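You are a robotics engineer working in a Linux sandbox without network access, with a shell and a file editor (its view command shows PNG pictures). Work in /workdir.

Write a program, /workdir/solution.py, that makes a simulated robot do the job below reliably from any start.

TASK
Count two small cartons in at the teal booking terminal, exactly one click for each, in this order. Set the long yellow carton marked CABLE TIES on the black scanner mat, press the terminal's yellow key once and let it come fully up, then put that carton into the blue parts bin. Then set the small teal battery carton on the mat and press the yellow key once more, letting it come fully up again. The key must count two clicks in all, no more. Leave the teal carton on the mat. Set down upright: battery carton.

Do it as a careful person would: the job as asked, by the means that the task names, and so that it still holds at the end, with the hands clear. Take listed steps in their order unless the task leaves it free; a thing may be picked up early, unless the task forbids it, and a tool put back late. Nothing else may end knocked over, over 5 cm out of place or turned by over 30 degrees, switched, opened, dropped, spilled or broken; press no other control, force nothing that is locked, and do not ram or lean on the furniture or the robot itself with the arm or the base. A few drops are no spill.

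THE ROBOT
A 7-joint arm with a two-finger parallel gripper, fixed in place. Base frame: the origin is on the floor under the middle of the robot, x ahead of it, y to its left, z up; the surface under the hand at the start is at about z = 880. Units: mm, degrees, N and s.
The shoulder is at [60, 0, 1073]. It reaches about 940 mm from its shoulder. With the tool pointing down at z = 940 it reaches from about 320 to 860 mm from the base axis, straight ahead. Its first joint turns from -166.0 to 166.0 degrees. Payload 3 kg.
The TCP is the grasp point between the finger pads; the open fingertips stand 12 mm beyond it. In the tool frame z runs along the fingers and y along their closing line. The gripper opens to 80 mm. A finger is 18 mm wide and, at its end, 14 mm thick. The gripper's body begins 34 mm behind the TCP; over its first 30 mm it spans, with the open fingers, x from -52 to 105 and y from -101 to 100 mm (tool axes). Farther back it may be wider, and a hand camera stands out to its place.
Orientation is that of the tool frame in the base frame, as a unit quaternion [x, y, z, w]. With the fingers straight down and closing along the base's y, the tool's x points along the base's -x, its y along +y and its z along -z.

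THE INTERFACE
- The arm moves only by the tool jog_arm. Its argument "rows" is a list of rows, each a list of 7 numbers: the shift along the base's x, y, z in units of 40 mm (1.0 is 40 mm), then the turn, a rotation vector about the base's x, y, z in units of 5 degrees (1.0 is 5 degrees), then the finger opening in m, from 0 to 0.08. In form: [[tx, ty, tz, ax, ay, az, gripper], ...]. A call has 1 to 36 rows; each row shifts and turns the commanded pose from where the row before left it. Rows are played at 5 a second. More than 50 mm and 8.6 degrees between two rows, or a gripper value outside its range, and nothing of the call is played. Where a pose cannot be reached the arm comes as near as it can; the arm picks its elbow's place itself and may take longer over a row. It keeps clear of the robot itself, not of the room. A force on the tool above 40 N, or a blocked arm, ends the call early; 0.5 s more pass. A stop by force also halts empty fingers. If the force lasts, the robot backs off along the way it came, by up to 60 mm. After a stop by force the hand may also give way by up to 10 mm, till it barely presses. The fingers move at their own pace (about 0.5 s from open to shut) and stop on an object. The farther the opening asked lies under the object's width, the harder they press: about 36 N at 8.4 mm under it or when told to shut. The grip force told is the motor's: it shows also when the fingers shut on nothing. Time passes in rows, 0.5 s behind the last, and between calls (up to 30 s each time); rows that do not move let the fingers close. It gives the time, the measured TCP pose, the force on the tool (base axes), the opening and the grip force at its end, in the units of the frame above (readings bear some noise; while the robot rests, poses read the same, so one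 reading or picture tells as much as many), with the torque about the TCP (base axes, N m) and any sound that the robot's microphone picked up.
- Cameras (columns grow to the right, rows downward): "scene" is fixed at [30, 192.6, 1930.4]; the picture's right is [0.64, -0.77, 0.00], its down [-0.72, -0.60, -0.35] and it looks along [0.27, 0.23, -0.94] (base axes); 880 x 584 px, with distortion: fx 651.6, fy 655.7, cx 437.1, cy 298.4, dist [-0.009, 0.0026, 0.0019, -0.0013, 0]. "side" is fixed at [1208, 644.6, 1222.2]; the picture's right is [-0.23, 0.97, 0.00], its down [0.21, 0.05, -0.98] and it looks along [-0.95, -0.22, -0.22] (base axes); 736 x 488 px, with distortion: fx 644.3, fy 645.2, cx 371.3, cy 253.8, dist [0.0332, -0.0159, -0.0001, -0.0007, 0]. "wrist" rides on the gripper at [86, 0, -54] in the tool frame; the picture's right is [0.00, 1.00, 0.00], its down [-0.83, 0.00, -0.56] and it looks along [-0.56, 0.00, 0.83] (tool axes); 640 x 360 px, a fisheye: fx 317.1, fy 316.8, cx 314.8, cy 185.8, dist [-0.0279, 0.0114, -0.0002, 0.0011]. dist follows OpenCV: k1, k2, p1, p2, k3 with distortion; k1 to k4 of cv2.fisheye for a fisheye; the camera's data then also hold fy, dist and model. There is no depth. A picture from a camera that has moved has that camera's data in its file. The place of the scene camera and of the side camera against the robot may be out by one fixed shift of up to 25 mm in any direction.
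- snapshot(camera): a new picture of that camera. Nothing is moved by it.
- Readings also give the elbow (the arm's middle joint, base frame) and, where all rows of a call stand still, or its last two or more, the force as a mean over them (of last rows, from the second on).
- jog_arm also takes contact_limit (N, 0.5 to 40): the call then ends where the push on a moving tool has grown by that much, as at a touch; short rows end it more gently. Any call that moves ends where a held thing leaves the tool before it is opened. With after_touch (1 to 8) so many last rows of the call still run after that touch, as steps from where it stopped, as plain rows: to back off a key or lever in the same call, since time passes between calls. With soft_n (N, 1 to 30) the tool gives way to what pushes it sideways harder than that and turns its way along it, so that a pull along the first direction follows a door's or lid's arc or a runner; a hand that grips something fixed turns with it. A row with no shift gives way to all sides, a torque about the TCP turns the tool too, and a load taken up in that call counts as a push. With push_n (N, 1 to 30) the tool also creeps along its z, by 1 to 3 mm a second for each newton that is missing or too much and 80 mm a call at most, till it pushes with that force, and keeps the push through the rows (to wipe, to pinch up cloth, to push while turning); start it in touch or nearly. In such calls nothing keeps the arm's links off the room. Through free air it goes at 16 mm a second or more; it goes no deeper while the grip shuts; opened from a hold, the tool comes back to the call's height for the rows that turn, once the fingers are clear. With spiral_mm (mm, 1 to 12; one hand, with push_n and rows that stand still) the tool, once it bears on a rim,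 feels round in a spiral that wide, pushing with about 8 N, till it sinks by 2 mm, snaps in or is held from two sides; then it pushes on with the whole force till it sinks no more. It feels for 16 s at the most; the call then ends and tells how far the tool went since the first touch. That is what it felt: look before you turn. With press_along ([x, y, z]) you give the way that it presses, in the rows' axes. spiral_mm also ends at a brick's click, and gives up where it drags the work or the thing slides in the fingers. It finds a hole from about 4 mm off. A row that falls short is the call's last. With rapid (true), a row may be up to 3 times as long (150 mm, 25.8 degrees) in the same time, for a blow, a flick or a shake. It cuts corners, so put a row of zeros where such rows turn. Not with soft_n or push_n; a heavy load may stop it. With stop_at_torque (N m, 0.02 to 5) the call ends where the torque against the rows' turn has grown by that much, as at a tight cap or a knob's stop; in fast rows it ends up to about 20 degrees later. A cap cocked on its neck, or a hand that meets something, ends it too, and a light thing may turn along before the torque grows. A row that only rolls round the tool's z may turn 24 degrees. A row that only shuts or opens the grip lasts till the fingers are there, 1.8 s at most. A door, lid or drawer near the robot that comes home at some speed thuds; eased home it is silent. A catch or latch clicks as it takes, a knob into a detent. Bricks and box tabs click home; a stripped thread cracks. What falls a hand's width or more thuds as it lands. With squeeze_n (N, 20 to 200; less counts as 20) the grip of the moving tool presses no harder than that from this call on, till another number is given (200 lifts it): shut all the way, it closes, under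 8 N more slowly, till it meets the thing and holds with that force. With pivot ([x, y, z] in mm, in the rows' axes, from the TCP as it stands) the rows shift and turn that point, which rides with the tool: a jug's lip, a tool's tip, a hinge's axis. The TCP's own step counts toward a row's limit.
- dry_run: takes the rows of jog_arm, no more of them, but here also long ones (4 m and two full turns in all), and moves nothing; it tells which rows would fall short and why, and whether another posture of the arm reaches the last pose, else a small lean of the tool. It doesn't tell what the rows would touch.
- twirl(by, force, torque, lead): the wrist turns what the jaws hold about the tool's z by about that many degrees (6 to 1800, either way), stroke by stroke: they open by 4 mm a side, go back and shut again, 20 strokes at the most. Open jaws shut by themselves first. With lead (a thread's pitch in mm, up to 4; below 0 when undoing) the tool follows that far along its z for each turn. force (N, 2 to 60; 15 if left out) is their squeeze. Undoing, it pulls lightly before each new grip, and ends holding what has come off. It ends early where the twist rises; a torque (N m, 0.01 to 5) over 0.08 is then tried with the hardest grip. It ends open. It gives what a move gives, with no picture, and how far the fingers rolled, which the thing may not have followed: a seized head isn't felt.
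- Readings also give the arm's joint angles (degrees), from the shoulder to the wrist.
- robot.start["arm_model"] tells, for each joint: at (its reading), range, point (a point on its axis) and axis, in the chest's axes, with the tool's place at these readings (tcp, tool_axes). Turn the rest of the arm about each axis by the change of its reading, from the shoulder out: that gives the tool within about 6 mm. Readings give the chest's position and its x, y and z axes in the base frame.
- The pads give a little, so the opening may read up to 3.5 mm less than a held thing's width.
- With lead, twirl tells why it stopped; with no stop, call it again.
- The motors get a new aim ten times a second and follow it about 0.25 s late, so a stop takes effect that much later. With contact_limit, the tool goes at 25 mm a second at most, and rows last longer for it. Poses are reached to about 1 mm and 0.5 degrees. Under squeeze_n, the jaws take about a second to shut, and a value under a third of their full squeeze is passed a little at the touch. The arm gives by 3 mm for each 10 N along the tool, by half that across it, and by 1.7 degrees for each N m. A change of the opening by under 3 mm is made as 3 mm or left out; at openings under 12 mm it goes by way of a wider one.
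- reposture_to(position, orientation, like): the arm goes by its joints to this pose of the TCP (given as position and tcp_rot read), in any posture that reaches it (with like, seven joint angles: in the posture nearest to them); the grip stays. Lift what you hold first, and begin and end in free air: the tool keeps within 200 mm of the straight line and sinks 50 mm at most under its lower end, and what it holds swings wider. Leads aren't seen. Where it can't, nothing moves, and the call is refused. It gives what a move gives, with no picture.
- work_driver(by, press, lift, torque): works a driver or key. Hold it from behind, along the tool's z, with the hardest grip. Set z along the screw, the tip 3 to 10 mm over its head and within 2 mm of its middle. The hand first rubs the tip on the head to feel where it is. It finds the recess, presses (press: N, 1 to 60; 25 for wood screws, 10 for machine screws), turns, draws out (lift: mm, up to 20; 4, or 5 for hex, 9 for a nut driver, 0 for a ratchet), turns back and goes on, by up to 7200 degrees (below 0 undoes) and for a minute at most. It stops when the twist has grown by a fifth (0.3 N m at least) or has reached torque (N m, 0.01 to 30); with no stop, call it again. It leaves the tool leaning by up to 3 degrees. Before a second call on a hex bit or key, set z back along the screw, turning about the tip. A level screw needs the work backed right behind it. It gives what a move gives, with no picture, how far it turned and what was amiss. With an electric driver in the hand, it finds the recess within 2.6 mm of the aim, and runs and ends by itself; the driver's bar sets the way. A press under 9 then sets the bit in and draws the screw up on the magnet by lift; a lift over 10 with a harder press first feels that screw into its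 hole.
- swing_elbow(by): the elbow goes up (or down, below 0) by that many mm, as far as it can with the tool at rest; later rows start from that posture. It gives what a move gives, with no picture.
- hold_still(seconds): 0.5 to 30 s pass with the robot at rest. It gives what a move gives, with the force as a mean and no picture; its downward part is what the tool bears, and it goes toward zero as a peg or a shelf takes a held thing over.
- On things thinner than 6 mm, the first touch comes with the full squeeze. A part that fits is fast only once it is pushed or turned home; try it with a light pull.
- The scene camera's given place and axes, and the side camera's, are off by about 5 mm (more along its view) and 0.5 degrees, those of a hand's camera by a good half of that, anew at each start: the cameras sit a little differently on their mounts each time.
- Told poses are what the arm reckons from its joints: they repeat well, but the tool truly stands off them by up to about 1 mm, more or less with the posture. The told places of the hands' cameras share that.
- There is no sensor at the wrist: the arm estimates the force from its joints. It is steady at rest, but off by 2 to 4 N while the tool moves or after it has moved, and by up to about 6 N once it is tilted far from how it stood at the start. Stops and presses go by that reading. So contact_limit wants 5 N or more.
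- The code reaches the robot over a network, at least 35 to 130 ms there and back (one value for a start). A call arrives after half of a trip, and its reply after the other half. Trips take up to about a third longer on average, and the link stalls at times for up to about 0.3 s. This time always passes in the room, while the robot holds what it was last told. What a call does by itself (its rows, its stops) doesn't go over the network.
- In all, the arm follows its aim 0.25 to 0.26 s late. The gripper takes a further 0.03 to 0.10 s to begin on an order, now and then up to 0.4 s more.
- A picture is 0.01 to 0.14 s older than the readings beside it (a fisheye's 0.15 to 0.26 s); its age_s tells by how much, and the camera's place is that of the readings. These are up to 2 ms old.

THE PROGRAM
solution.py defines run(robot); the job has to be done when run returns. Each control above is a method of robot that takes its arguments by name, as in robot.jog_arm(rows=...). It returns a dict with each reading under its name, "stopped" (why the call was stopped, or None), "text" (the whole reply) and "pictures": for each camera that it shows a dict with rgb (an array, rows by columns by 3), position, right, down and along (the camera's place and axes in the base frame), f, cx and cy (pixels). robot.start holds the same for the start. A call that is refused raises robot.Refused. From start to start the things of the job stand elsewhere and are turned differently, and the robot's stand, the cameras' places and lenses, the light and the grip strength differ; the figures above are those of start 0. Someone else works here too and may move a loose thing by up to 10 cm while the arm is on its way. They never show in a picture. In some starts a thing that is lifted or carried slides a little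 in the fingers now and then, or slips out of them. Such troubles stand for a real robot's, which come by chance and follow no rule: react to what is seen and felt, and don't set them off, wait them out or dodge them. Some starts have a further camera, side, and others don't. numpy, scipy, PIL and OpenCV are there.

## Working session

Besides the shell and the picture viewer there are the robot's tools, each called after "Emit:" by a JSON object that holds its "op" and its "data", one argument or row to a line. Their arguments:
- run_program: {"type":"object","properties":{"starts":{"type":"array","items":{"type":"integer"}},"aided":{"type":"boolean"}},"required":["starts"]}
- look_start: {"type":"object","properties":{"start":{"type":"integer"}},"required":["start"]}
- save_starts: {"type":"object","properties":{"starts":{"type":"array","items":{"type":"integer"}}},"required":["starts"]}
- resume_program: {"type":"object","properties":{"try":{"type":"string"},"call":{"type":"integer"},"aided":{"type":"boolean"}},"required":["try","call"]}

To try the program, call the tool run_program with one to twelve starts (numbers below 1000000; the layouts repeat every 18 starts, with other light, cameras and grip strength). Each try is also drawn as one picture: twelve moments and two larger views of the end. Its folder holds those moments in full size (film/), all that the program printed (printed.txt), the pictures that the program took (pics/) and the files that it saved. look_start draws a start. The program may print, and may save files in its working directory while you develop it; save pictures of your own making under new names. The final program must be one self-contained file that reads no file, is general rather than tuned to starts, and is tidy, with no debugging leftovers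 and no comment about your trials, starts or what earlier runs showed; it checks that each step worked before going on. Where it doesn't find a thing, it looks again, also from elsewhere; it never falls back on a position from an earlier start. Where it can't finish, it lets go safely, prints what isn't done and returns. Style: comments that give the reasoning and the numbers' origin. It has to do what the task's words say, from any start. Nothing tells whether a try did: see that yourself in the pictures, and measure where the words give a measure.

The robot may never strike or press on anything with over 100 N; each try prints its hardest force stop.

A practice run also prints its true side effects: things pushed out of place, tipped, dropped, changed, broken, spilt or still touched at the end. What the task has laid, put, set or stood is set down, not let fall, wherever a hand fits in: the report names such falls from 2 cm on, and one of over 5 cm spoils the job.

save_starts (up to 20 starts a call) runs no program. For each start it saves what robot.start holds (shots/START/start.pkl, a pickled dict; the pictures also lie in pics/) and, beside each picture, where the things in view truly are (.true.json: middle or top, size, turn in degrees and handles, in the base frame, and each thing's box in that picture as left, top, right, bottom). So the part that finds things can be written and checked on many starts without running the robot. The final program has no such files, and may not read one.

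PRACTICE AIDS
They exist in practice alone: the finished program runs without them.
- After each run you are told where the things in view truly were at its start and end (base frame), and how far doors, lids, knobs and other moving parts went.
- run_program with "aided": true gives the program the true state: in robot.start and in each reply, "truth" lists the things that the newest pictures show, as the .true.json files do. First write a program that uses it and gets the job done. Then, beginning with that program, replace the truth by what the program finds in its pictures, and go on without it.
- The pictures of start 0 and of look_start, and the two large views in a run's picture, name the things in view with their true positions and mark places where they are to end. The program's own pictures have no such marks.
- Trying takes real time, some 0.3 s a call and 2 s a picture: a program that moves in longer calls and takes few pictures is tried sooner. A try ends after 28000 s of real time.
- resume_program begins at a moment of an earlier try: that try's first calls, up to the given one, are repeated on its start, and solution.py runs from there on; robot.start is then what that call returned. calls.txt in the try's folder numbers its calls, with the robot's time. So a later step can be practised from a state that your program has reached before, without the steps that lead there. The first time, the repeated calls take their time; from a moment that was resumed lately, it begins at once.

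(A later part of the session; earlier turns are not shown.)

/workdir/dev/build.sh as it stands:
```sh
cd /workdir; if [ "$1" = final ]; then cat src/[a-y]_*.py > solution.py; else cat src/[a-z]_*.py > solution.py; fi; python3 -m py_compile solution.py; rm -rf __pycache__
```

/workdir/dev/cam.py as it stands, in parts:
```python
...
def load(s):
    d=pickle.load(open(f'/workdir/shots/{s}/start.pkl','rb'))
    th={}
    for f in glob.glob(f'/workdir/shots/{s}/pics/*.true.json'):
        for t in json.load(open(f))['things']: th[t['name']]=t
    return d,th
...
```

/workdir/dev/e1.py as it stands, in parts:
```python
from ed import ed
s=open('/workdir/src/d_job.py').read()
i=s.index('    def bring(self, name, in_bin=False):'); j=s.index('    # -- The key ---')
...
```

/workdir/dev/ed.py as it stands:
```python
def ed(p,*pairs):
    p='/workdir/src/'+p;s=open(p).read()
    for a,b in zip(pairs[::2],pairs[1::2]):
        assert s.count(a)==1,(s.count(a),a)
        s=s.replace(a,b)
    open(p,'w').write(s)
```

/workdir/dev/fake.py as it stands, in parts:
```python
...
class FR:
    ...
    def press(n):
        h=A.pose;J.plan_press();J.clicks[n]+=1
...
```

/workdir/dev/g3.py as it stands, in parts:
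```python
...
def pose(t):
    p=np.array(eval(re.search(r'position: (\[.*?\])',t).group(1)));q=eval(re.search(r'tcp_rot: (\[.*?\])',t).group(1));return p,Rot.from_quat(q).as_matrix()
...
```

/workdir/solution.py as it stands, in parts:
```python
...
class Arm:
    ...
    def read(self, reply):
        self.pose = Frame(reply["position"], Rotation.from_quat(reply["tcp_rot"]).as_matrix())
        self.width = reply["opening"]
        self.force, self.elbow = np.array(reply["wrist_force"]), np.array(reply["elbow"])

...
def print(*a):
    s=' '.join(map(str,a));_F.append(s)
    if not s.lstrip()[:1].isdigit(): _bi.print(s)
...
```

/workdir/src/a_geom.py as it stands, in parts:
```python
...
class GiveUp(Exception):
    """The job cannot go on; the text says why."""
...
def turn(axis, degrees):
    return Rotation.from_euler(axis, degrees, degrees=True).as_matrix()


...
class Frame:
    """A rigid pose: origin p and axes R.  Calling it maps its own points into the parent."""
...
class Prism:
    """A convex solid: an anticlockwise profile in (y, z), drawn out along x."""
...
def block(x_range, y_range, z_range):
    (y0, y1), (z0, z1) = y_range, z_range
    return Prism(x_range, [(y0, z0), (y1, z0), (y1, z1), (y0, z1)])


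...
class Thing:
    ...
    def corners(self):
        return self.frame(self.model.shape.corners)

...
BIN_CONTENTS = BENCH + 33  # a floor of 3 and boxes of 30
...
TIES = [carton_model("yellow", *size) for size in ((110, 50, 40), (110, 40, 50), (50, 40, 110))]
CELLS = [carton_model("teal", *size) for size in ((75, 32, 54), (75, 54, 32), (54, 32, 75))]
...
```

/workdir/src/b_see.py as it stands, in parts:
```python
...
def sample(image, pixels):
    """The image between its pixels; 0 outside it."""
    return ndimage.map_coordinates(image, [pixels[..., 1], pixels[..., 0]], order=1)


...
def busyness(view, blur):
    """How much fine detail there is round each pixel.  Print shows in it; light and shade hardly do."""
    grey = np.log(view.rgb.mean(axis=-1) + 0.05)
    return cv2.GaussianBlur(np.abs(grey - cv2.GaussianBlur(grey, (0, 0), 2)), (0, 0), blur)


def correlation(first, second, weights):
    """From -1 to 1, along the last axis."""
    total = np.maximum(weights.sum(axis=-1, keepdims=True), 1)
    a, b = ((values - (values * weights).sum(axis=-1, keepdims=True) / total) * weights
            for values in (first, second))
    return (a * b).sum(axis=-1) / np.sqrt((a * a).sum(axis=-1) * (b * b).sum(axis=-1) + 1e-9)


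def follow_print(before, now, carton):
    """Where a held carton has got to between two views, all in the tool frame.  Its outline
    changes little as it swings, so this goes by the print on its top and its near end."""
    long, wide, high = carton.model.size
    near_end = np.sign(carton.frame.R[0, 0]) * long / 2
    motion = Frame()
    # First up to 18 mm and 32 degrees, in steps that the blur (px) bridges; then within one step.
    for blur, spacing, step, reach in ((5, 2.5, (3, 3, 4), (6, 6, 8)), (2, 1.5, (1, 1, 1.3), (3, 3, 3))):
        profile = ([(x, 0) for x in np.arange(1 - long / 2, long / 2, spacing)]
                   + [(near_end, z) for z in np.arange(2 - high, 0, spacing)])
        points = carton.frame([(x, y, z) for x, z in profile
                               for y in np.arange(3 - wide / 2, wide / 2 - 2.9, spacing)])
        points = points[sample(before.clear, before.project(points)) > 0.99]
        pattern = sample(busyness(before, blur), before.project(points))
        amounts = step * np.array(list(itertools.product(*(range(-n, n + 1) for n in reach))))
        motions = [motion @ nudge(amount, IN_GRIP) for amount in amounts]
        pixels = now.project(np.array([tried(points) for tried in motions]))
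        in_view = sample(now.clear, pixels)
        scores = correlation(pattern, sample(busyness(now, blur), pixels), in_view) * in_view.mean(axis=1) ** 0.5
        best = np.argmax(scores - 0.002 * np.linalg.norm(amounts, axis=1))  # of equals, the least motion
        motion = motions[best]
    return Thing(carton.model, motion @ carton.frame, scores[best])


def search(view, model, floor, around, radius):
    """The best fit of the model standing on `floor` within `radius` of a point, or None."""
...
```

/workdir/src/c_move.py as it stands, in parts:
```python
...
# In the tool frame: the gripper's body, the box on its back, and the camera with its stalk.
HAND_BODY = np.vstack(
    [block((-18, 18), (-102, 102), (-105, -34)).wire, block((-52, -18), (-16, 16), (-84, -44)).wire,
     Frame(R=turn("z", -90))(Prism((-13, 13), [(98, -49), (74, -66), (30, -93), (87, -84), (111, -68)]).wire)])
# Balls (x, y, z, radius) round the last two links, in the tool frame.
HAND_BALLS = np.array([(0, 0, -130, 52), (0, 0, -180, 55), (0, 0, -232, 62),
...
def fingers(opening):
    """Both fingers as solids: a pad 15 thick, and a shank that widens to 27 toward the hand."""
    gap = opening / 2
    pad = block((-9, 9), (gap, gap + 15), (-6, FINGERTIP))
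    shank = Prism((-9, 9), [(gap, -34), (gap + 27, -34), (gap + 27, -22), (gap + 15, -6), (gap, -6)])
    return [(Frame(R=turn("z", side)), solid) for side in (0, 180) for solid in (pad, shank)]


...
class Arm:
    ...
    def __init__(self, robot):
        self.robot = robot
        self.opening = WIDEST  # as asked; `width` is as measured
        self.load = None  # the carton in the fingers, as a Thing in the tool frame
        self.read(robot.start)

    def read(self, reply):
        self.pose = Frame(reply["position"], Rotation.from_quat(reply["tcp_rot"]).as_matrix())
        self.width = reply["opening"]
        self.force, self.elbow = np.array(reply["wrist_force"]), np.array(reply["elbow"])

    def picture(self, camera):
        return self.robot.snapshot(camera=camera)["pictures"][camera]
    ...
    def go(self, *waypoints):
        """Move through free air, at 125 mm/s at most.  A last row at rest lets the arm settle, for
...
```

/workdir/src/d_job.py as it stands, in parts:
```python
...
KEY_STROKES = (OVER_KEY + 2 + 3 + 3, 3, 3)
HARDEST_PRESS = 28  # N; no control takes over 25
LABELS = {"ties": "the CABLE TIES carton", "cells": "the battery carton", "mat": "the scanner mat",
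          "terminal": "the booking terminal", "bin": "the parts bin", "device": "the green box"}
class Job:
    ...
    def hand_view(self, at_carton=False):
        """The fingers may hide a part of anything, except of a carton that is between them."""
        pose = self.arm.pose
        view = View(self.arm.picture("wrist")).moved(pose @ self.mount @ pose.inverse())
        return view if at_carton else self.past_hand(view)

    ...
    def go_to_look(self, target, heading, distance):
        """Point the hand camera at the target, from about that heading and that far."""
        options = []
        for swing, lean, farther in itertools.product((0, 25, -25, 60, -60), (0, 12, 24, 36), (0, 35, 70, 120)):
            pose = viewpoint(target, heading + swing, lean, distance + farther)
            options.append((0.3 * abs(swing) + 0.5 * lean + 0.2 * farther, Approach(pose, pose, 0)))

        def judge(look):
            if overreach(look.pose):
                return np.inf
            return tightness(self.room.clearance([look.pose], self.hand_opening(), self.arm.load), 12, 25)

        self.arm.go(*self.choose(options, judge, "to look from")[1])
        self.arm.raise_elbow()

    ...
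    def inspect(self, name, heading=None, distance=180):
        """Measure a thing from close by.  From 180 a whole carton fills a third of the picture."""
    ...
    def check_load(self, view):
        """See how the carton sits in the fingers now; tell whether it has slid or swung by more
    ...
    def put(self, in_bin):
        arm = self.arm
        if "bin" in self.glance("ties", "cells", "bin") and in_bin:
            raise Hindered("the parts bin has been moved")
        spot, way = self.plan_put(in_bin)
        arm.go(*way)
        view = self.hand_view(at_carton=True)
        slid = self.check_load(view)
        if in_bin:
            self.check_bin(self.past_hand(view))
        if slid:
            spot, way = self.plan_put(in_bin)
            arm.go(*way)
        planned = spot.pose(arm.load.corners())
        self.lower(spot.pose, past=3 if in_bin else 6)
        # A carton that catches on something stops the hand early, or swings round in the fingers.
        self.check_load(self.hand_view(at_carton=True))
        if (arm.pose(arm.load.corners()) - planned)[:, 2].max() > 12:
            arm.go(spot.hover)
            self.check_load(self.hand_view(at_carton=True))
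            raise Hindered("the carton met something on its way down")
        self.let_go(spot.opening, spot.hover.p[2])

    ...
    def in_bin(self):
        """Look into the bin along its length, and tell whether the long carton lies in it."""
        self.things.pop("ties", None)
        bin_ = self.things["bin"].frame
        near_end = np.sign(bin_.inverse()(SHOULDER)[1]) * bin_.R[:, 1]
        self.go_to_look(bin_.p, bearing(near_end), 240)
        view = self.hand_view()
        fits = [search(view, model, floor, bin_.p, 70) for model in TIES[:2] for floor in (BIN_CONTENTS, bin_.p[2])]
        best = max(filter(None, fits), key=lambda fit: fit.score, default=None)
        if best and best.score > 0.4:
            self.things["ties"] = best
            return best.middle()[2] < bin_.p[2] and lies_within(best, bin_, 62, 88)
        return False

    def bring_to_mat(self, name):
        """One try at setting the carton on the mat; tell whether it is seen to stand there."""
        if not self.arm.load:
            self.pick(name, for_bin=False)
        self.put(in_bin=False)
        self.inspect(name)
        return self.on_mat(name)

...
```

```bash
cd /workdir; grep -B18 -A6 "Hindered" runs/036_start257/dev.txt | sed 's/ q\[.*\]//' | cut -c1-160; echo; grep -B6 -A12 "Hindered" runs/036_start276/dev.txt | sed 's/ q\[.*\]//' | cut -c1-160; echo; tail -42 runs/036_start267/dev.txt | head -28 | sed 's/ q\[.*\]//' | cut -c1-160
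```

```text
  70.6   confirm #15 ('ties', 0) s0.95 [270.5, 629.2, 924.0] [-104.8, 0.0, 0.0] gap 0.8
  72.8 jog n3 {'contact_limit': 7} -> [270.7, 629.4, 919.1] err0.4 F[0.1, -0.3, -0.5] w79.7 g0.2  
  75.2 jog n1 {'squeeze_n': 20} -> [270.5, 629.3, 918.9] err0.3 F[0.2, -1.3, 0.8] w49.4 g16.8  
  75.2 take_over load [-0.3, 0.0, -5.1] [0.0, 5.3, -179.7]
  76.5 jog n3  -> [270.6, 629.4, 951.0] err0.2 F[2.3, 0.6, -1.7] w49.4 g17.1  
  76.5 find radi #17 ('cells', 0) s0.99 [54.8, 537.3, 934.0] [124.0, 0.0, 0.0]
  76.5 find radi #17 ('bin', 0) s0.91 [557.5, 639.6, 960.0] [0.5, 0.0, 0.0]
  76.5 choose into the bin: [551.0, 631.0, 948.0] [271.0, 5.0, -0.0] tw-39 sp701
  81.0 jog n13  -> [550.9, 630.5, 1004.3] err0.6 F[2.4, -0.4, -2.9] w49.4 g16.9  
  81.0   print s0.98 moved [-0.0, -0.0, 0.0] [0.0, 0.0, 0.0]
  81.0 check_load False #18 ('ties', 0) s1.00 [550.9, 630.3, 1009.4] [-89.7, -0.0, -0.1]
  81.0   check_bin #18 ('bin', 0) s0.73 [551.0, 641.1, 960.0] [0.1, 0.0, 0.0] gap 0.6
  86.0 jog n13 {'contact_limit': 7} -> [551.2, 630.6, 947.8] err2.9 F[-0.8, -1.9, 1.9] w49.4 g16.5  
  86.0   print s0.71 moved [-16.8, -0.0, 3.3] [0.0, -22.7, -0.0]
  86.0 check_load True #19 ('ties', 0) s1.00 [551.0, 645.5, 950.7] [-89.2, 22.6, -0.0]
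  88.0 jog n4  -> [550.6, 630.6, 1002.4] err2.5 F[-0.6, 0.2, -2.2] w49.4 g16.4  
  88.0   print s0.98 moved [-0.0, -0.0, 0.0] [0.0, 0.0, 0.0]
  88.0 check_load True #20 ('ties', 0) s1.00 [550.6, 630.4, 1007.5] [-89.1, -0.0, -0.1]
Hindered: the carton met something on its way down.
  88.0 find radi #21 ('cells', 0) s0.99 [55.1, 537.1, 934.0] [123.9, 0.0, 0.0]
  88.0 find radi bin None
  88.0 choose onto the mat: [270.0, 629.0, 919.0] [255.0, 5.0, -0.0] tw-4 sp559
  95.1 jog n19  -> [269.8, 628.8, 951.0] err0.6 F[-0.1, -0.3, -1.5] w49.4 g17.0  
  95.1   print s0.99 moved [-0.0, -0.0, 0.0] [0.0, 0.0, 0.0]
  95.1 check_load False #22 ('ties', 0) s1.00 [269.8, 628.6, 956.1] [-104.6, 0.1, 0.1]

  22.1 jog n11  -> [175.5, 411.3, 1015.1] err0.5 F[1.2, -0.2, -1.0] w80.0 g0.0  
  22.1 find fish #4 ('ties', 0) s0.97 [192.1, 417.3, 920.0] [-167.7, 0.0, 0.0]
  22.1 choose to grip the CABLE TIES carton: [192.0, 417.0, 904.0] [192.0, 0.0, 0.0] tw60 sp352
  24.3 jog n4  -> [192.5, 417.2, 952.8] err0.9 F[0.7, -0.1, 0.5] w80.0 g0.0  
  24.3   confirm #5 ('ties', 0) s0.04 [192.6, 415.1, 920.0] [-170.6, 0.0, 0.0] gap 2.9
  24.3 find fish #5 ('ties', 0) s0.67 [201.1, 477.6, 920.0] [9.1, 0.0, 0.0]
Hindered: the CABLE TIES carton is not where it was.
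  24.3 choose to look from: [186.0, 475.0, 1015.0] [189.0, 0.0, 0.0] tw66 sp431
  26.5 jog n5  -> [185.8, 474.8, 1014.9] err1.0 F[0.7, -1.1, -2.7] w80.0 g0.1  
  26.5 find fish #6 ('ties', 0) s0.98 [200.1, 486.2, 920.0] [9.1, 0.0, 0.0]
  26.5 choose to grip the CABLE TIES carton: [200.0, 486.0, 904.0] [189.0, 0.0, 0.0] tw65 sp420
  28.8 jog n4  -> [200.6, 486.3, 952.0] err0.5 F[-1.0, 1.4, -0.3] w80.0 g0.1  
  28.8   confirm #7 ('ties', 0) s0.92 [202.4, 486.2, 920.0] [9.1, 0.0, 0.0] gap 2.3
  31.4 jog n4 {'contact_limit': 7} -> [202.6, 486.1, 903.4] err0.6 F[0.8, 0.4, -0.5] w80.0 g0.0  
  33.8 jog n1 {'squeeze_n': 20} -> [202.6, 486.0, 904.2] err0.8 F[-0.6, 0.8, -0.8] w49.3 g20.4  
  33.8 take_over load [0.2, 0.0, -15.8] [-180.0, 0.1, -179.7]
  35.1 jog n3  -> [203.3, 486.4, 935.5] err1.1 F[0.2, 0.3, -2.6] w49.3 g20.6  
  35.1 find radi #9 ('cells', 0) s0.98 [342.7, 485.2, 934.0] [68.9, 0.0, 0.0]
  35.1 find radi #9 ('bin', 0) s0.94 [703.5, 636.1, 960.0] [-179.5, 0.0, 0.0]

 111.7 elbow 10->10 tcp moved 0.2
 111.7 in_bin True
 113.6 jog n1 {'squeeze_n': 20} -> [512.9, -599.6, 1092.0] err0.0 F[-0.2, 0.4, -0.2] w80.0 g0.0  
 113.6 choose to look from: [325.0, -161.0, 1029.0] [237.0, 0.0, 0.0] tw-88 sp275
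 118.5 jog n21  -> [324.6, -162.0, 1030.3] err1.2 F[0.2, 0.4, -1.1] w80.0 g0.1  
 118.5 find fish #26 ('cells', 0) s0.97 [338.1, -151.4, 934.0] [-122.6, 0.0, 0.0]
 118.5 choose to grip the battery carton: [338.0, -151.0, 918.0] [237.0, -10.0, 0.0] tw-86 sp239
 120.7 jog n4  -> [338.2, -150.9, 967.4] err0.5 F[-0.9, -0.8, -0.5] w61.8 g0.1  
 120.7   confirm #27 ('cells', 0) s0.98 [338.5, -150.4, 934.0] [-122.3, 0.0, 0.0] gap 1.1
 123.4 jog n4 {'contact_limit': 7} -> [338.6, -149.9, 917.5] err0.7 F[-1.2, 0.6, -1.7] w61.8 g0.1  
 125.0 jog n1 {'squeeze_n': 20} -> [338.6, -150.0, 917.8] err0.3 F[-1.1, 1.2, -1.6] w32.0 g20.4  
 125.0 take_over load [3.2, -0.0, -15.9] [0.0, -10.0, 179.9]
 126.2 jog n3  -> [339.1, -150.3, 950.2] err0.7 F[-0.6, -0.5, -4.0] w32.0 g19.9  
 126.2 find radi ties None
 126.2 find radi #29 ('bin', 0) s0.90 [586.4, -608.7, 960.0] [-89.9, 0.0, 0.0]
 126.2 choose onto the mat: [578.0, -350.0, 922.0] [135.0, -10.0, 0.0] tw11 sp578
 130.5 jog n16  -> [579.2, -350.6, 952.8] err1.3 F[-0.9, 1.2, -3.5] w32.0 g20.1  
 130.5   print s0.98 moved [0.0, -0.0, -0.0] [0.0, 0.0, 0.0]
 130.5 check_load False #30 ('cells', 0) s1.00 [578.9, -350.3, 969.0] [135.3, 0.2, -0.2]
 134.6 jog n14 {'contact_limit': 7} -> [578.7, -349.6, 921.5] err5.7 F[-1.5, -0.2, -2.2] w32.0 g20.0  stopped in row 13: the force on the tool changed by as muc
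 134.6   print s0.98 moved [0.0, -0.0, -0.0] [0.0, 0.0, 0.0]
 134.6 check_load False #31 ('cells', 0) s1.00 [578.5, -349.3, 937.7] [134.9, -0.3, 0.2]
 136.0 jog n1 {'squeeze_n': 20} -> [578.8, -349.7, 921.6] err0.2 F[-1.5, -0.1, 0.3] w52.0 g0.1  
 137.4 jog n4  -> [578.8, -350.0, 971.5] err0.3 F[0.5, -1.0, -0.6] w52.0 g0.0  
 137.4 choose to look from: [535.0, -320.0, 1019.0] [146.0, 24.0, 0.0] tw-0 sp420
 140.3 jog n11  -> [534.4, -319.7, 1019.6] err1.1 F[-0.5, 0.7, -1.3] w52.0 g0.0  
 140.3 find fish #32 ('cells', 0) s1.00 [576.9, -346.7, 938.0] [135.4, 0.0, 0.0]
 143.1 jog n1 {'squeeze_n': 20} -> [534.4, -319.9, 1019.5] err0.2 F[-0.4, 0.6, -1.3] w0.0 g0.0  
```

```bash
cd /workdir/dev; python3 - <<'E'
from ed import ed
ed('d_job.py',
'''        planned = spot.pose(arm.load.corners())
''','',
'''        # A carton that catches on something stops the hand early, or swings round in the fingers.
        self.check_load(self.hand_view(at_carton=True))
        if (arm.pose(arm.load.corners()) - planned)[:, 2].max() > 12:
''','''        if arm.pose.p[2] - spot.pose.p[2] > 12:  # more than a slide in the fingers would explain
''')
E
sh build.sh; cd ..; awk 'length>110{print FILENAME":"FNR": "length}' src/[a-d]*.py; python3 -m pyflakes --version 2>&1 | head -1; sed -n 335,500p src/d_job.py
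```

```text
src/b_see.py:282: 113
src/c_move.py:22: 111
src/d_job.py:263: 112
src/d_job.py:503: 116
python3.13: No module named pyflakes
            other = self.find(view, "bin", known.middle(), 130)
            fit = other if other and other.score > fit.score + 0.15 else known
        if length(fit.frame.p - known.frame.p) > 7:
            self.things["bin"] = fit
            raise Hindered("the parts bin is not where it was")

    # -- Picking and putting --------------------------------------------------------------------

    def best_bin_spot(self, load):
        return cheapest(bin_spots(self.things["bin"], load), lambda spot: self.judge_bin_spot(spot, load))

    def judge_bin_spot(self, spot, load):
        return self.judge_approach(spot, load, least=1, ample=5)

    def bin_grips(self, model):
        """The best few (cost, grip, onward poses) with which the carton can go into the bin.  Only
        the fingers' thin ends fit in there, so they are shallow; a far bin also calls for a lean."""
        best_spot = functools.lru_cache(None)(lambda grip: self.best_bin_spot(Thing(model, grip.inverse())))
        options = grips(model, range(0, 41, 5), (0, 0.5, 1), (5, 3))
        best = list(itertools.islice(ranked(options, lambda grip: best_spot(grip)[0]), 4))
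        return [(cost - best[0][0], grip, best_spot(grip)[1][:2]) for cost, grip in best]

    def plan_grip(self, name, for_bin):
        """The best grip on the carton as it stands.  If none of those for the bin can be had, a
        plain one serves to set the carton on the mat more handily.  At 16 deep the pads lie
        wholly on the card.  A far carton that lies across the reach takes a rolled hand; at
        over 20 degrees the lower finger would meet the bench."""
        carton = self.things[name]
        plain = grips(carton.model, range(-30, 31, 10), (0, 0.5, -0.5, 1, -1), (16, 10, 5))
        rolled = grips(carton.model, (0, 15, -15), (0, 1, -1), (8, 4), (10, -10, 15, -15, 20, -20))
        choices = [(200 + cost, grip, ()) for cost, grip in (*plain, *rolled)]
        if for_bin:
            choices += self.bin_grips(carton.model)
        options = [(cost + self.turning_cost(approach.pose), approach)
                   for cost, approach in grip_approaches(carton, choices)]
        return self.choose(options, self.judge_approach, f"to grip {LABELS[name]}")

    def pick(self, name, for_bin):
        arm = self.arm
        arm.set_fingers(WIDEST)
        if name not in self.things:
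            self.look_around(name)
        lengthwise = [self.things[name].frame @ hand_pose((0, 0, 0), end) for end in (0, 180)]
        handier = min(lengthwise, key=lambda pose: abs(twist(pose) + 15))
        self.inspect(name, hand_angles(handier)[0])
        approach, way = self.plan_grip(name, for_bin)
        arm.opening = approach.opening
        arm.go(*way)
        carton = self.confirm(name, self.hand_view())
        # The correction is within the fingers' play, so the approach needs no new plan.
        correction = carton.frame @ self.things[name].frame.inverse()
        approach = approach._replace(hover=correction @ approach.hover, pose=correction @ approach.pose)
        self.things[name] = carton
        try:
            if arm.feel(approach.pose):
                raise Hindered(f"the fingers touched something beside {LABELS[name]}")
            arm.set_fingers(0)
            # Rolled pads, 30 long, may hold the carton without lying flat on it.
            if not -5 < arm.width - carton.model.size[1] < 5 + 30 * abs(arm.pose.R[2, 1]):
                raise Hindered(f"the fingers closed to {arm.width:.0f} mm on {LABELS[name]}")
        except Hindered:
            arm.set_fingers(approach.opening)
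            arm.go(approach.hover)
            raise
        self.take_over(name)
        arm.go(arm.pose.moved(32 * UP))

    def take_over(self, name):
        """Note how the gripped carton sits in the hand, and how it looks from there.  It still
        stands where it was measured, but the fingers have squared and centred it."""
        carton, pose = self.things.pop(name), self.arm.pose
        seen = pose.inverse() @ carton.frame
        up = seen.R[:, 2]
        along = unit(np.cross((0, np.sign(seen.R[1, 1]), 0), up))
        grip = Frame(seen.p * (1, 0, 1), np.column_stack([along, np.cross(up, along), up]))
        self.held, self.taken_from, self.arm.load = name, pose, Thing(carton.model, grip)
        self.first_sight = self.hand_view(at_carton=True).moved(pose.inverse()), self.arm.load

    def plan_put(self, in_bin):
        load = self.arm.load
        if in_bin:
            return self.choose(bin_spots(self.things["bin"], load),
                               lambda spot: self.judge_bin_spot(spot, load), "into the bin")
        next_grips = self.bin_grips(load.model) if self.held == "ties" else None

        def judge(spot):
            """There has to be room to rise after letting go, and for the carton's next grip."""
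            carton = Thing(load.model, spot.pose @ load.frame)
            cost = self.judge_approach(spot._replace(hover=clear_above(spot.hover, carton)), load)
            if next_grips and cost < np.inf:
                cost += min(cheapest(grip_approaches(carton, next_grips), self.judge_approach)[0], 100)
            return cost

        try:
            return self.choose(mat_spots(self.things["mat"], load), judge, "onto the mat")
        except Hindered:
            # Another grip may do better.  Where this one was taken, the hand is known to fit.
            way = self.route(self.taken_from.moved(32 * UP))
            if way:
                self.arm.go(*way)
                self.set_down_here()
            raise

    def put(self, in_bin):
        arm = self.arm
        if "bin" in self.glance("ties", "cells", "bin") and in_bin:
            raise Hindered("the parts bin has been moved")
        spot, way = self.plan_put(in_bin)
        arm.go(*way)
        view = self.hand_view(at_carton=True)
        slid = self.check_load(view)
        if in_bin:
            self.check_bin(self.past_hand(view))
        if slid:
            spot, way = self.plan_put(in_bin)
            arm.go(*way)
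        self.lower(spot.pose, past=3 if in_bin else 6)
        if arm.pose.p[2] - spot.pose.p[2] > 12:  # more than a slide in the fingers would explain
            arm.go(spot.hover)
            self.check_load(self.hand_view(at_carton=True))
            raise Hindered("the carton met something on its way down")
        self.let_go(spot.opening, spot.hover.p[2])

    def lower(self, pose, past):
        """Lower the load till it rests, at most `past` beyond the pose.  A stop short of it
        is tried once more, for it may have come from the wandering force reading."""
        deepest = pose.moved(-past * UP)
        if self.arm.feel(deepest, gently=past + 8) and self.arm.pose.p[2] > pose.p[2] + 2:
            self.arm.feel(deepest, gently=past + 8)

    def let_go(self, opening, height):
        """Open, and rise straight to the height or on till the fingers are clear of the carton."""
        arm = self.arm
        carton = self.things[self.held] = Thing(arm.load.model, arm.pose @ arm.load.frame)
        arm.set_fingers(opening)
        arm.go(clear_above(arm.pose.moved((height - arm.pose.p[2]) * UP), carton))

    def set_down_here(self):
        """Set the load down on whatever is straight below it."""
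        arm = self.arm
        drop = arm.pose(arm.load.corners())[:, 2].min() - BENCH
        self.lower(arm.pose.moved(-drop * UP), past=6)
        self.let_go(min(arm.width + 20, WIDEST), arm.pose.p[2])

    def after_slip(self):
        """Open and rise, clear of a carton that may stand between the fingers or under them."""
        arm = self.arm
        model = MODELS[self.held][0]
        place = np.append(arm.pose.p[:2], self.surface(arm.pose.p) + model.height)
        arm.set_fingers(model.size[1] + 6)
        rise = max(place[2] + FINGERTIP + 35 - arm.pose.p[2], 0)
        if rise:
            arm.feel(arm.pose.moved(rise * UP))
        self.things[self.held] = Thing(model, Frame(place, arm.pose.R @ DOWNWARD))

    def on_mat(self, name):
        """Whether the carton, as last seen, is wholly on the mat, and upright if it has to be."""
        carton = self.things[name]
        return (lies_within(carton, self.things["mat"].frame, MAT_HALF - 10, MAT_HALF - 10)
                and (name == "ties" or carton.model is CELLS[0]))

    def in_bin(self):
        """Look into the bin along its length, and tell whether the long carton lies in it."""
        self.things.pop("ties", None)
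        bin_ = self.things["bin"].frame
        near_end = np.sign(bin_.inverse()(SHOULDER)[1]) * bin_.R[:, 1]
```

```bash
cd /workdir/dev; python3 - <<'E'
from ed import ed
ed('b_see.py',
'''        scores = correlation(pattern, sample(busyness(now, blur), pixels), in_view) * in_view.mean(axis=1) ** 0.5
''','''        scores = correlation(pattern, sample(busyness(now, blur), pixels), in_view)
        scores *= in_view.mean(axis=1) ** 0.5
''')
ed('c_move.py',
'''HAND_BODY = np.vstack(
    [block((-18, 18), (-102, 102), (-105, -34)).wire, block((-52, -18), (-16, 16), (-84, -44)).wire,
     Frame(R=turn("z", -90))(Prism((-13, 13), [(98, -49), (74, -66), (30, -93), (87, -84), (111, -68)]).wire)])
''','''CAMERA_PROFILE = [(98, -49), (74, -66), (30, -93), (87, -84), (111, -68)]  # in (x, z)
HAND_BODY = np.vstack([block((-18, 18), (-102, 102), (-105, -34)).wire,
                       block((-52, -18), (-16, 16), (-84, -44)).wire,
                       Frame(R=turn("z", -90))(Prism((-13, 13), CAMERA_PROFILE).wire)])
''')
ed('d_job.py',
'''        for swing, lean, farther in itertools.product((0, 25, -25, 60, -60), (0, 12, 24, 36), (0, 35, 70, 120)):
''','''        for swing, lean, farther in itertools.product(
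                (0, 25, -25, 60, -60), (0, 12, 24, 36), (0, 35, 70, 120)):
''',
'''        fits = [search(view, model, floor, bin_.p, 70) for model in TIES[:2] for floor in (BIN_CONTENTS, bin_.p[2])]
''','''        # It may lie on either long side, and on the contents or across the rim.
        fits = [search(view, model, floor, bin_.p, 70)
                for model in TIES[:2] for floor in (BIN_CONTENTS, bin_.p[2])]
''',
'''        self.put(in_bin=False)
        self.inspect(name)
''','''        carried = self.arm.load.model
        self.put(in_bin=False)
        self.inspect(name)
        if carried in CELLS[1:] and self.things[name].model is carried:
            raise GiveUp(f"{LABELS[name]} has fallen over, and this program cannot stand it up")
''')
E
sh build.sh; cd ..; head -24 runs/025_start245/dev.txt | sed 's/ q\[.*\]//' | cut -c1-150; head -24 runs/025_start245/calls.txt | tr '\n' ';'
```

```text
   0.0 find radi #0 ('mat', 0) s1.00 [425.9, 609.4, 884.0] [45.0, 0.0, 0.0]
   0.0 find radi #0 ('terminal', 0) s0.95 [313.8, 838.0, 942.0] [-44.5, 0.0, 0.0]
   5.4 jog n15  -> [194.7, 354.9, 1200.2] err0.4 F[0.2, 0.9, -0.3] w80.0 g0.2  
   6.8 elbow -22->-4 tcp moved 0.2
   6.8 find fish #1 ('mat', 0) s0.90 [429.2, 607.6, 884.0] [44.5, 0.0, 0.0]
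   6.8 find fish #1 ('terminal', 0) s0.71 [325.0, 829.8, 942.0] [-44.4, 0.0, 0.0]
   6.8 choose to look from: [451.0, 442.0, 1079.0] [294.0, 12.0, 0.0] tw-65 sp526
  10.8 jog n13  -> [451.0, 442.0, 1078.4] err0.4 F[-0.4, -0.3, -0.3] w80.0 g0.0  
  10.8 choose to look from: [295.0, 566.0, 1104.0] [184.0, 0.0, 0.0] tw64 sp576
  14.9 jog n17  -> [293.5, 567.2, 1104.7] err2.0 F[0.9, -1.7, -1.8] w80.0 g0.1  
  14.9 find radi #3 ('bin', 0) s0.77 [599.4, 375.6, 960.0] [-45.1, 0.0, 0.0]
  14.9 find fish #3 ('bin', 0) s0.72 [595.8, 383.1, 960.0] [-45.3, 0.0, 0.0]
  14.9 find fish bin None
  14.9 find fish bin None
  14.9 find radi #3 ('ties', 1) s0.98 [213.2, 774.3, 930.0] [177.9, 0.0, 0.0]
  14.9 find radi #3 ('cells', 0) s0.99 [164.5, 490.2, 934.0] [137.3, 0.0, 0.0]
  14.9 find radi #3 ('device', 0) s0.76 [-23.1, 763.7, 930.0] [134.1, 0.0, 0.0]
  14.9 find fish device None
  14.9 find fish device None
  14.9 find fish device None
  14.9 survey mount [1.0, -0.0, -0.5] [-0.6, 0.2, -0.3] mat [423.4, 607.6, 884.0] [-44.8, 0.0, 0.0] term [314.7, 828.1, 942.0] [-44.9, 0.0, 0.0] scene
  14.9 choose to look from: [244.0, 759.0, 1020.0] [333.0, 12.0, 0.0] tw-76 sp699
  23.4 jog n23  -> [243.8, 758.4, 1020.6] err0.5 F[0.8, 0.2, -0.1] w80.0 g0.0  
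  23.4 find fish #4 ('ties', 0) s0.95 [214.8, 774.9, 920.0] [-1.0, 0.0, 0.0]
1 0.1 s snapshot;2 5.4 s jog_arm;3 6.8 s swing_elbow;4 6.9 s snapshot;5 7.6 s dry_run;6 10.8 s jog_arm;7 10.8 s snapshot;8 10.9 s dry_run;9 14.9 s jog_arm;10 14.9 s snapshot;11 18.1 s dry_run;12 23.4 s jog_arm;13 23.5 s snapshot;14 24.2 s dry_run;15 25.9 s jog_arm;16 26.0 s snapshot;17 26.6 s dry_run;18 29.7 s jog_arm;19 29.8 s snapshot;20 30.5 s dry_run;21 32.5 s jog_arm;22 32.5 s snapshot;23 33.3 s dry_run;24 34.2 s jog_arm;
```

Emit:
{"op": "resume_program", "data": {
  "try": "025_start245",
  "call": 19
}}

```text
start 245: the program ran to its end; ended at 186 s after 120 calls; force stops 0; side effects: none; picture: runs/037_start245/film.png
truly, at the start (base frame, mm): cable tie box middle [216.0, 772.0, 900.0], turned -2.0 degrees; scanner mat top [423.0, 607.0, 884.0], turned -45.0 degrees; booking terminal scan key middle [318.0, 827.0, 938.0], slid to -0.0 (shut 0.0, open 3.0); parts bin middle [594.0, 382.0, 920.0], turned 135.0 degrees; battery box middle [169.0, 493.0, 907.0], turned -42.0 degrees
truly, at the end (base frame, mm): cable tie box middle [594.0, 381.0, 933.0], turned -135.0 degrees; scanner mat top [423.0, 607.0, 884.0], turned -45.0 degrees; booking terminal scan key middle [318.0, 827.0, 938.0], slid to -0.0 (shut 0.0, open 3.0); parts bin middle [594.0, 382.0, 920.0], turned 135.0 degrees; battery box middle [387.0, 572.0, 911.0], turned -120.0 degrees; marker pen middle [402.0, 288.0, 889.0], turned 25.0 degrees; box of fuses middle [573.0, 361.0, 898.0], turned 130.0 degrees
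truly, parts that move: booking terminal scan key slides from 0 (shut) to 3 (open) mm: -0 at the start, -0 to 3 on the way, -0 at the end; booking terminal mode dial turns from 0 (shut) to 100 (open) degrees: 0 at the start, 0 to 0 on the way, 0 at the end; booking terminal power switch turns from 0 (shut) to 50 (open) degrees: 50 at the start, 50 to 50 on the way, 50 at the end
The fingers have lost the battery carton.
Counted in with one click: the CABLE TIES carton.
Counted in with one click: the battery carton.
```

```bash
cd /workdir; grep -m1 -B4 -A18 "choose to grip" runs/037_start245/dev.txt | sed 's/ q\[.*\]//' | cut -c1-150; grep -m4 "find.*ties" runs/025_start245/dev.txt | cut -c1-120;  grep "find.*ties" runs/025_start245/dev.txt | tail -2| cut -c1-120
```

```text
  46.7 choose to look from: [159.0, 809.0, 1010.0] [298.0, 12.0, 0.0] tw-35 sp704
  53.8 jog n18  -> [159.5, 808.6, 1009.1] err1.4 F[1.1, 0.4, -0.6] w80.0 g0.1  
  55.0 elbow -23->-5 tcp moved 0.5
  55.0 find fish #4 ('ties', 0) s0.99 [143.4, 838.9, 920.0] [-0.9, 0.0, 0.0]
  55.0 choose to grip the CABLE TIES carton: [143.0, 839.0, 912.0] [359.0, 0.0, 15.0] tw-95 sp705
  59.9 jog n16  -> [142.6, 839.5, 966.0] err1.1 F[-0.5, -1.2, -0.1] w80.0 g0.1  
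  59.9   confirm #5 ('ties', 0) s0.98 [143.7, 837.8, 920.0] [-1.2, 0.0, 0.0] gap 1.2
  62.7 jog n4 {'contact_limit': 7} -> [144.1, 838.0, 912.0] err0.4 F[-0.2, -1.0, 0.1] w80.0 g0.0  
  64.2 jog n1 {'squeeze_n': 20} -> [144.2, 837.9, 912.7] err0.7 F[-0.2, -1.9, 2.4] w53.8 g18.4  
  64.2 take_over load [-0.4, -0.0, -7.1] [0.0, -0.2, 164.9]
  65.5 jog n3  -> [143.9, 837.5, 942.8] err2.0 F[-0.7, -0.3, -2.7] w53.0 g17.2  
  65.5 find radi cells None
  65.5 find radi #7 ('bin', 0) s0.93 [596.3, 377.8, 960.0] [-44.7, 0.0, 0.0]
  65.5 choose onto the mat: [389.0, 571.0, 917.0] [240.0, -0.0, 15.0] tw-0 sp575
  70.9 jog n18  -> [389.1, 570.5, 950.5] err1.4 F[-1.2, -2.6, -2.4] w53.0 g17.3  
  70.9   print s0.90 moved [0.0, 0.0, -0.0] [0.0, 0.0, 0.0]
  70.9 check_load False #8 ('ties', 0) s1.00 [387.7, 571.8, 957.3] [-119.7, -0.0, 0.1]
  75.0 jog n14 {'contact_limit': 7} -> [389.5, 571.2, 918.0] err6.9 F[0.8, -1.4, 1.5] w53.0 g17.1  stopped in row 11: the force on the tool changed by
  76.0 jog n1 {'squeeze_n': 20} -> [389.5, 571.2, 918.1] err0.1 F[1.0, -0.9, 1.0] w70.2 g0.0  
  77.3 jog n4  -> [389.4, 571.2, 970.2] err0.6 F[-0.7, -0.3, -2.2] w70.2 g0.0  
  77.3 choose to look from: [371.0, 543.0, 1015.0] [240.0, 12.0, 0.0] tw0 sp512
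  78.8 jog n4  -> [371.1, 542.0, 1015.5] err0.9 F[-0.3, -0.5, -0.8] w70.2 g0.1  
  78.8 find fish #9 ('ties', 0) s0.98 [391.8, 570.1, 924.0] [60.8, 0.0, 0.0]
  14.9 find radi #3 ('ties', 1) s0.98 [213.2, 774.3, 930.0] [177.9, 0.0, 0.0]
  23.4 find fish #4 ('ties', 0) s0.95 [214.8, 774.9, 920.0] [-1.0, 0.0, 0.0]
  25.9 find fish #5 ('ties', 0) s0.79 [170.1, 813.8, 920.0] [-1.4, 0.0, 0.0]
  29.7 find fish #6 ('ties', 0) s0.97 [143.8, 837.6, 920.0] [178.8, 0.0, 0.0]
  41.4 find fish #12 ('ties', 0) s0.98 [143.9, 839.4, 920.0] [-1.0, 0.0, 0.0]
  43.2 find fish #13 ('ties', 0) s0.99 [144.0, 839.4, 920.0] [-1.1, 0.0, 0.0]
```

View /workdir/runs/037_start245/film.png

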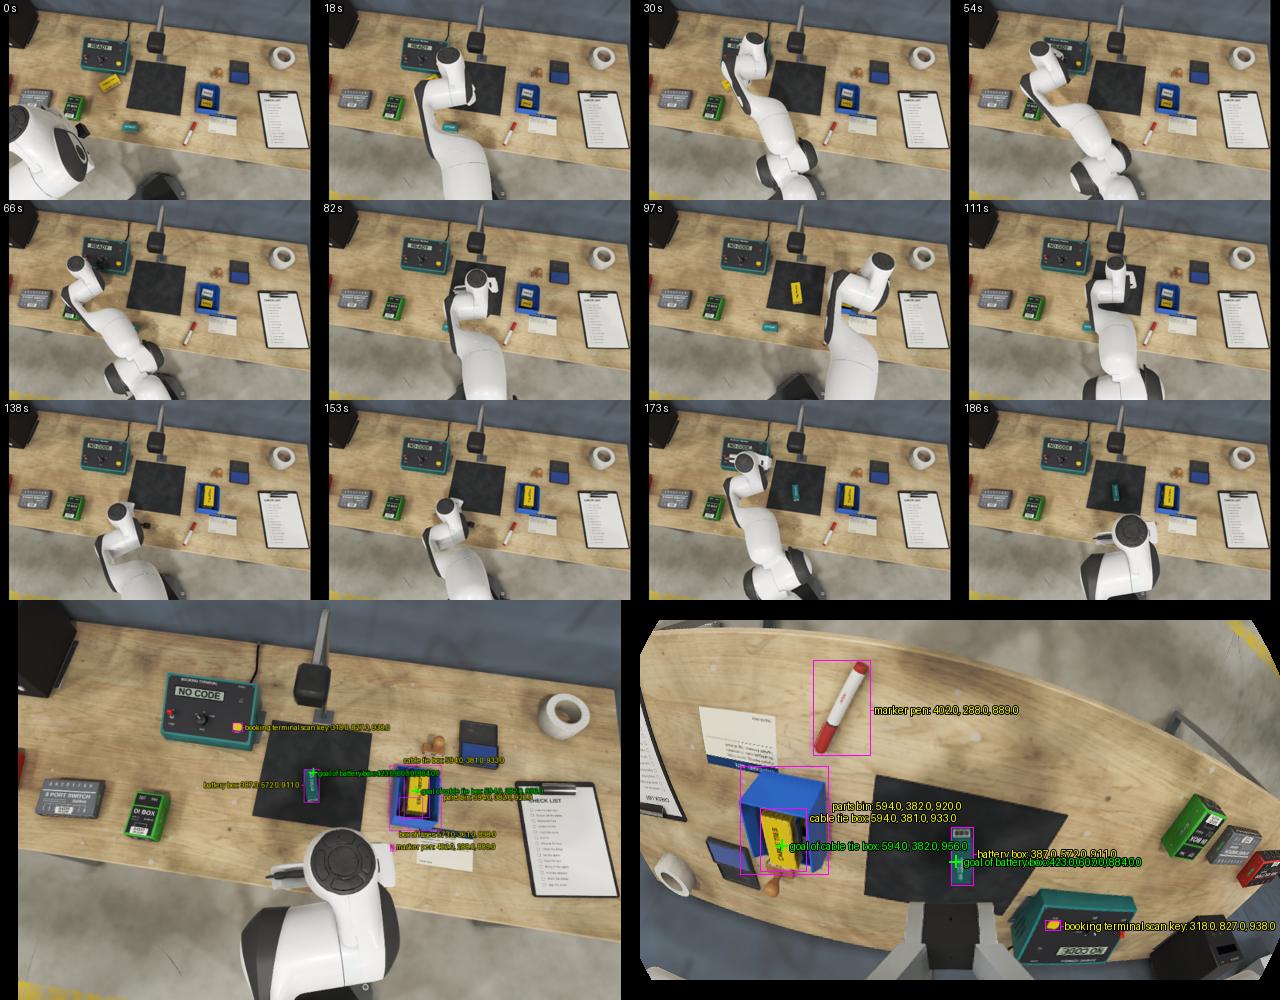

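```bash
cd /workdir; sh dev/build.sh final; wc -l solution.py; awk 'length>110{print FNR": "length}' solution.py; python3 - <<'E'
import ast,re,collections
s=open('solution.py').read();t=ast.parse(s)
words=collections.Counter(n.id for n in ast.walk(t) if isinstance(n,ast.Name) and isinstance(n.ctx,ast.Load))
words.update(n.attr for n in ast.walk(t) if isinstance(n,ast.Attribute) and isinstance(n.ctx,ast.Load))
for n in ast.walk(t):
    if isinstance(n,(ast.FunctionDef,ast.ClassDef)) and not words[n.name] and not n.name.startswith('__'):print('unused def',n.name)
    if isinstance(n,ast.Name) and isinstance(n.ctx,ast.Store) and not words[n.id] and n.id!='_':print('unused name',n.id,n.lineno)
    if isinstance(n,ast.Attribute) and isinstance(n.ctx,ast.Store) and not words[n.attr]:print('unused attr',n.attr,n.lineno)
    if isinstance(n,ast.Import):
        for a in n.names:
            if not words[a.asname or a.name]:print('unused import',a.name)
    if isinstance(n,ast.FunctionDef):
        used={m.id for m in ast.walk(n) if isinstance(m,ast.Name)}
        for a in n.args.args:
            if a.arg not in used and a.arg!='self':print('unused arg',n.name,a.arg)
E
grep -n -i -E "truth|open\(|pickle|trial|earlier run|start [0-9]|debug|TODO" solution.py; grep -n "print(" solution.py; sed -n '/^    def bring_to_mat/,$p' solution.py
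```

```text
1505 solution.py
unused def run
511:def follow_print(before, now, carton):
1163:        fit = follow_print(first_view, view.moved(self.arm.pose.inverse()), as_gripped)
1476:                print(f"Still to do: {task}.")
1478:                print(f"The fingers have lost {LABELS[self.held]}.")
1481:                print(f"Hindered: {trouble}.")
1501:            print(f"Given up: {trouble}.  Not done: {'; '.join(task for task, _ in steps[number:])}.")
1504:        print(f"Counted in with one click: {LABELS[name]}." if clicks == 1 else
    def bring_to_mat(self, name):
        """One try at setting the carton on the mat; tell whether it is seen to stand there."""
        if not self.arm.load:
            self.pick(name, for_bin=False)
        carried = self.arm.load.model
        self.put(in_bin=False)
        self.inspect(name)
        if carried in CELLS[1:] and self.things[name].model is carried:
            raise GiveUp(f"{LABELS[name]} has fallen over, and this program cannot stand it up")
        return self.on_mat(name)

    def bring_to_bin(self):
        """One try at setting the long carton in the bin; tell whether it is seen to lie there.
        Each try begins with an empty hand, for a held carton hides much of the bin."""
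        if self.arm.load:
            self.bring_to_mat("ties")
        self.inspect("bin", distance=240)
        carton = self.things.get("ties")
        if not carton or length((carton.frame.p - self.things["bin"].frame.p)[:2]) < 100:
            if self.in_bin():  # it has slipped in
                return True
        self.pick("ties", for_bin=True)
        self.put(in_bin=True)
        return self.in_bin()

    # -- The key --------------------------------------------------------------------------------

    def plan_press(self):
        """One corner of the shut fingertips on the middle of the key's cap: laid flat, they would
        meet the key's stop with a jolt.  The hand leans outward, and by choice away from the dial."""
        panel = self.things["terminal"].frame @ PANEL
        out, options = panel.R[:, 2], []
        for swing, lean, roll in itertools.product((0, 20, -20, 40, -40), (12, 18, 24, 30), (-12, 12)):
            tilted = hand_pose((0, 0, 0), swing - 90, lean, roll)
            pose = panel @ tilted.moved(-lowest_tip(tilted, opening=0))
            options.append((0.3 * abs(swing) + lean + 0.5 * roll,
                            Approach(pose.moved(65 * out), pose.moved(OVER_KEY * out), 0)))

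        def judge(press):
            if overreach(press.pose.moved(-sum(KEY_STROKES) * out)):
                return np.inf
            return self.judge_approach(press, least=OVER_KEY - 1, ample=OVER_KEY)

        return self.choose(options, judge, "to the key")

    def measure_key(self, view):
        """Correct the terminal's place by its outline, then by the middle of the key's own cap."""
        terminal = refine(view, self.things["terminal"], slack=14)
        panel = terminal.frame @ PANEL
        grid = np.array([(x, y, 0.0) for x in range(-30, 31) for y in range(-30, 31)])
        cap = grid[sample(view.mask("key"), view.project(panel(grid))) > 0.5]
        if terminal.score < 0.45 or not 350 < len(cap) < 1000:  # the cap is 26 x 24
            raise Hindered("the yellow key cannot be made out")
        self.things["terminal"] = Thing(TERMINAL, terminal.frame.moved(panel.R @ cap.mean(axis=0)))

    def press_key(self, name):
        """Press the key home in one even stroke (12 mm/s), and let it up in one.  The arm quivers
        as it stops and starts; half way down the key, that could make it count twice."""
        arm = self.arm
        hover, (press, _) = arm.pose, self.plan_press()
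        out = self.things["terminal"].frame.R @ PANEL.R[:, 2]
        arm.go(press.pose)
        idle = arm.force @ out

        def push(depth, stride):
            reply = arm.push(-depth * out, stride)
            self.clicks[name] += str(reply.get("heard")).count("click")
            return reply["stopped"]

        for stroke in KEY_STROKES:
            if push(stroke, stride=2.5) or self.clicks[name] or arm.force @ out - idle > HARDEST_PRESS:
                break
        push(-25, stride=25)
        arm.go(hover)

    def book(self, name):
        """One try at counting the carton in; tell whether the key has clicked for it."""
        if not self.clicks[name]:
            if (self.arm.load or not self.on_mat(name)) and not self.bring_to_mat(name):
                return False
            self.arm.set_fingers(0)
            self.arm.go(*self.plan_press()[1])
            self.glance(name)  # from here the arm hides little of the mat
            if self.on_mat(name):
                self.measure_key(self.hand_view())
                self.press_key(name)
        return self.clicks[name] > 0

    # -- All in order ---------------------------------------------------------------------------

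    def finish(self):
        """Take the hand clear, and see from there that the battery carton still stands right."""
        if not self.arm.load:
            self.stand_back()
            fit = self.find(self.hand_view(), "cells", self.things["cells"].middle(), 130)
            self.things["cells"] = fit or self.things["cells"]
            if fit and self.on_mat("cells"):
                return True
            self.inspect("cells")
            if self.on_mat("cells"):
                self.stand_back()
                return True
        self.bring_to_mat("cells")
        return False

    def steps(self):
        return [("find the things", self.survey),
                ("set the CABLE TIES carton on the mat", lambda: self.bring_to_mat("ties")),
                ("count the CABLE TIES carton in", lambda: self.book("ties")),
                ("put the CABLE TIES carton into the bin", self.bring_to_bin),
                ("set the battery carton on the mat", lambda: self.bring_to_mat("cells")),
                ("count the battery carton in", lambda: self.book("cells")),
                ("take the hand clear", self.finish)]

    def persist(self, task, step):
        """Try a step till it tells that it has worked."""
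        slipped = False
        for _ in range(TRIES):
            try:
                if slipped:
                    slipped = False
                    self.after_slip()
                if step():
                    return
                print(f"Still to do: {task}.")
            except Slipped:
                print(f"The fingers have lost {LABELS[self.held]}.")
                slipped = True
            except Hindered as trouble:
                print(f"Hindered: {trouble}.")
        raise GiveUp(f"{TRIES} tries have failed")

    def withdraw(self):
        """Set down whatever is held, on the mat or else straight below, and take the hand clear."""
        for loaded, move in ((True, lambda: self.put(in_bin=False)), (True, self.set_down_here),
                             (False, self.stand_back)):
            with contextlib.suppress(Hindered, Slipped, self.arm.robot.Refused):
                if loaded == bool(self.arm.load):
                    move()


def run(robot):
    job = Job(robot)
    steps = job.steps()
    for number, (task, step) in enumerate(steps):
        try:
            job.persist(task, step)
        except (GiveUp, robot.Refused) as trouble:
            job.withdraw()
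            print(f"Given up: {trouble}.  Not done: {'; '.join(task for task, _ in steps[number:])}.")
            return
    for name, clicks in job.clicks.items():
        print(f"Counted in with one click: {LABELS[name]}." if clicks == 1 else
              f"Not done as asked: the key clicked {clicks} times for {LABELS[name]}.")
```

```bash
cd /workdir/dev; python3 - <<'E'
from ed import ed
ed('c_move.py',
'''        self.read(robot.start)
''','''        self.clicks_heard = 0
        self.read(robot.start)
''',
'''        self.force, self.elbow = np.array(reply["wrist_force"]), np.array(reply["elbow"])
''','''        self.force, self.elbow = np.array(reply["wrist_force"]), np.array(reply["elbow"])
        self.clicks_heard += str(reply.get("heard")).count("click")
''')
ed('d_job.py',
'''        arm.go(press.pose)
        idle = arm.force @ out

        def push(depth, stride):
            reply = arm.push(-depth * out, stride)
            self.clicks[name] += str(reply.get("heard")).count("click")
            return reply["stopped"]

        for stroke in KEY_STROKES:
            if push(stroke, stride=2.5) or self.clicks[name] or arm.force @ out - idle > HARDEST_PRESS:
                break
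        push(-25, stride=25)
        arm.go(hover)
''','''        heard_before = arm.clicks_heard
        try:
            arm.go(press.pose)
            idle = arm.force @ out
            for stroke in KEY_STROKES:
                if arm.clicks_heard > heard_before or arm.force @ out - idle > HARDEST_PRESS:
                    break
                if arm.push(-stroke * out, stride=2.5)["stopped"]:
                    break
            arm.push(25 * out, stride=25)
            arm.go(hover)
        finally:  # a click counts however the move ends, or a new try would book it twice
            self.clicks[name] += arm.clicks_heard - heard_before
''')
E
sh build.sh final; cd ..; md5sum solution.py; tail -3 solution.py
```

```text
18e19f2433c694e7b5776002b5716906  solution.py
    for name, clicks in job.clicks.items():
        print(f"Counted in with one click: {LABELS[name]}." if clicks == 1 else
              f"Not done as asked: the key clicked {clicks} times for {LABELS[name]}.")
```

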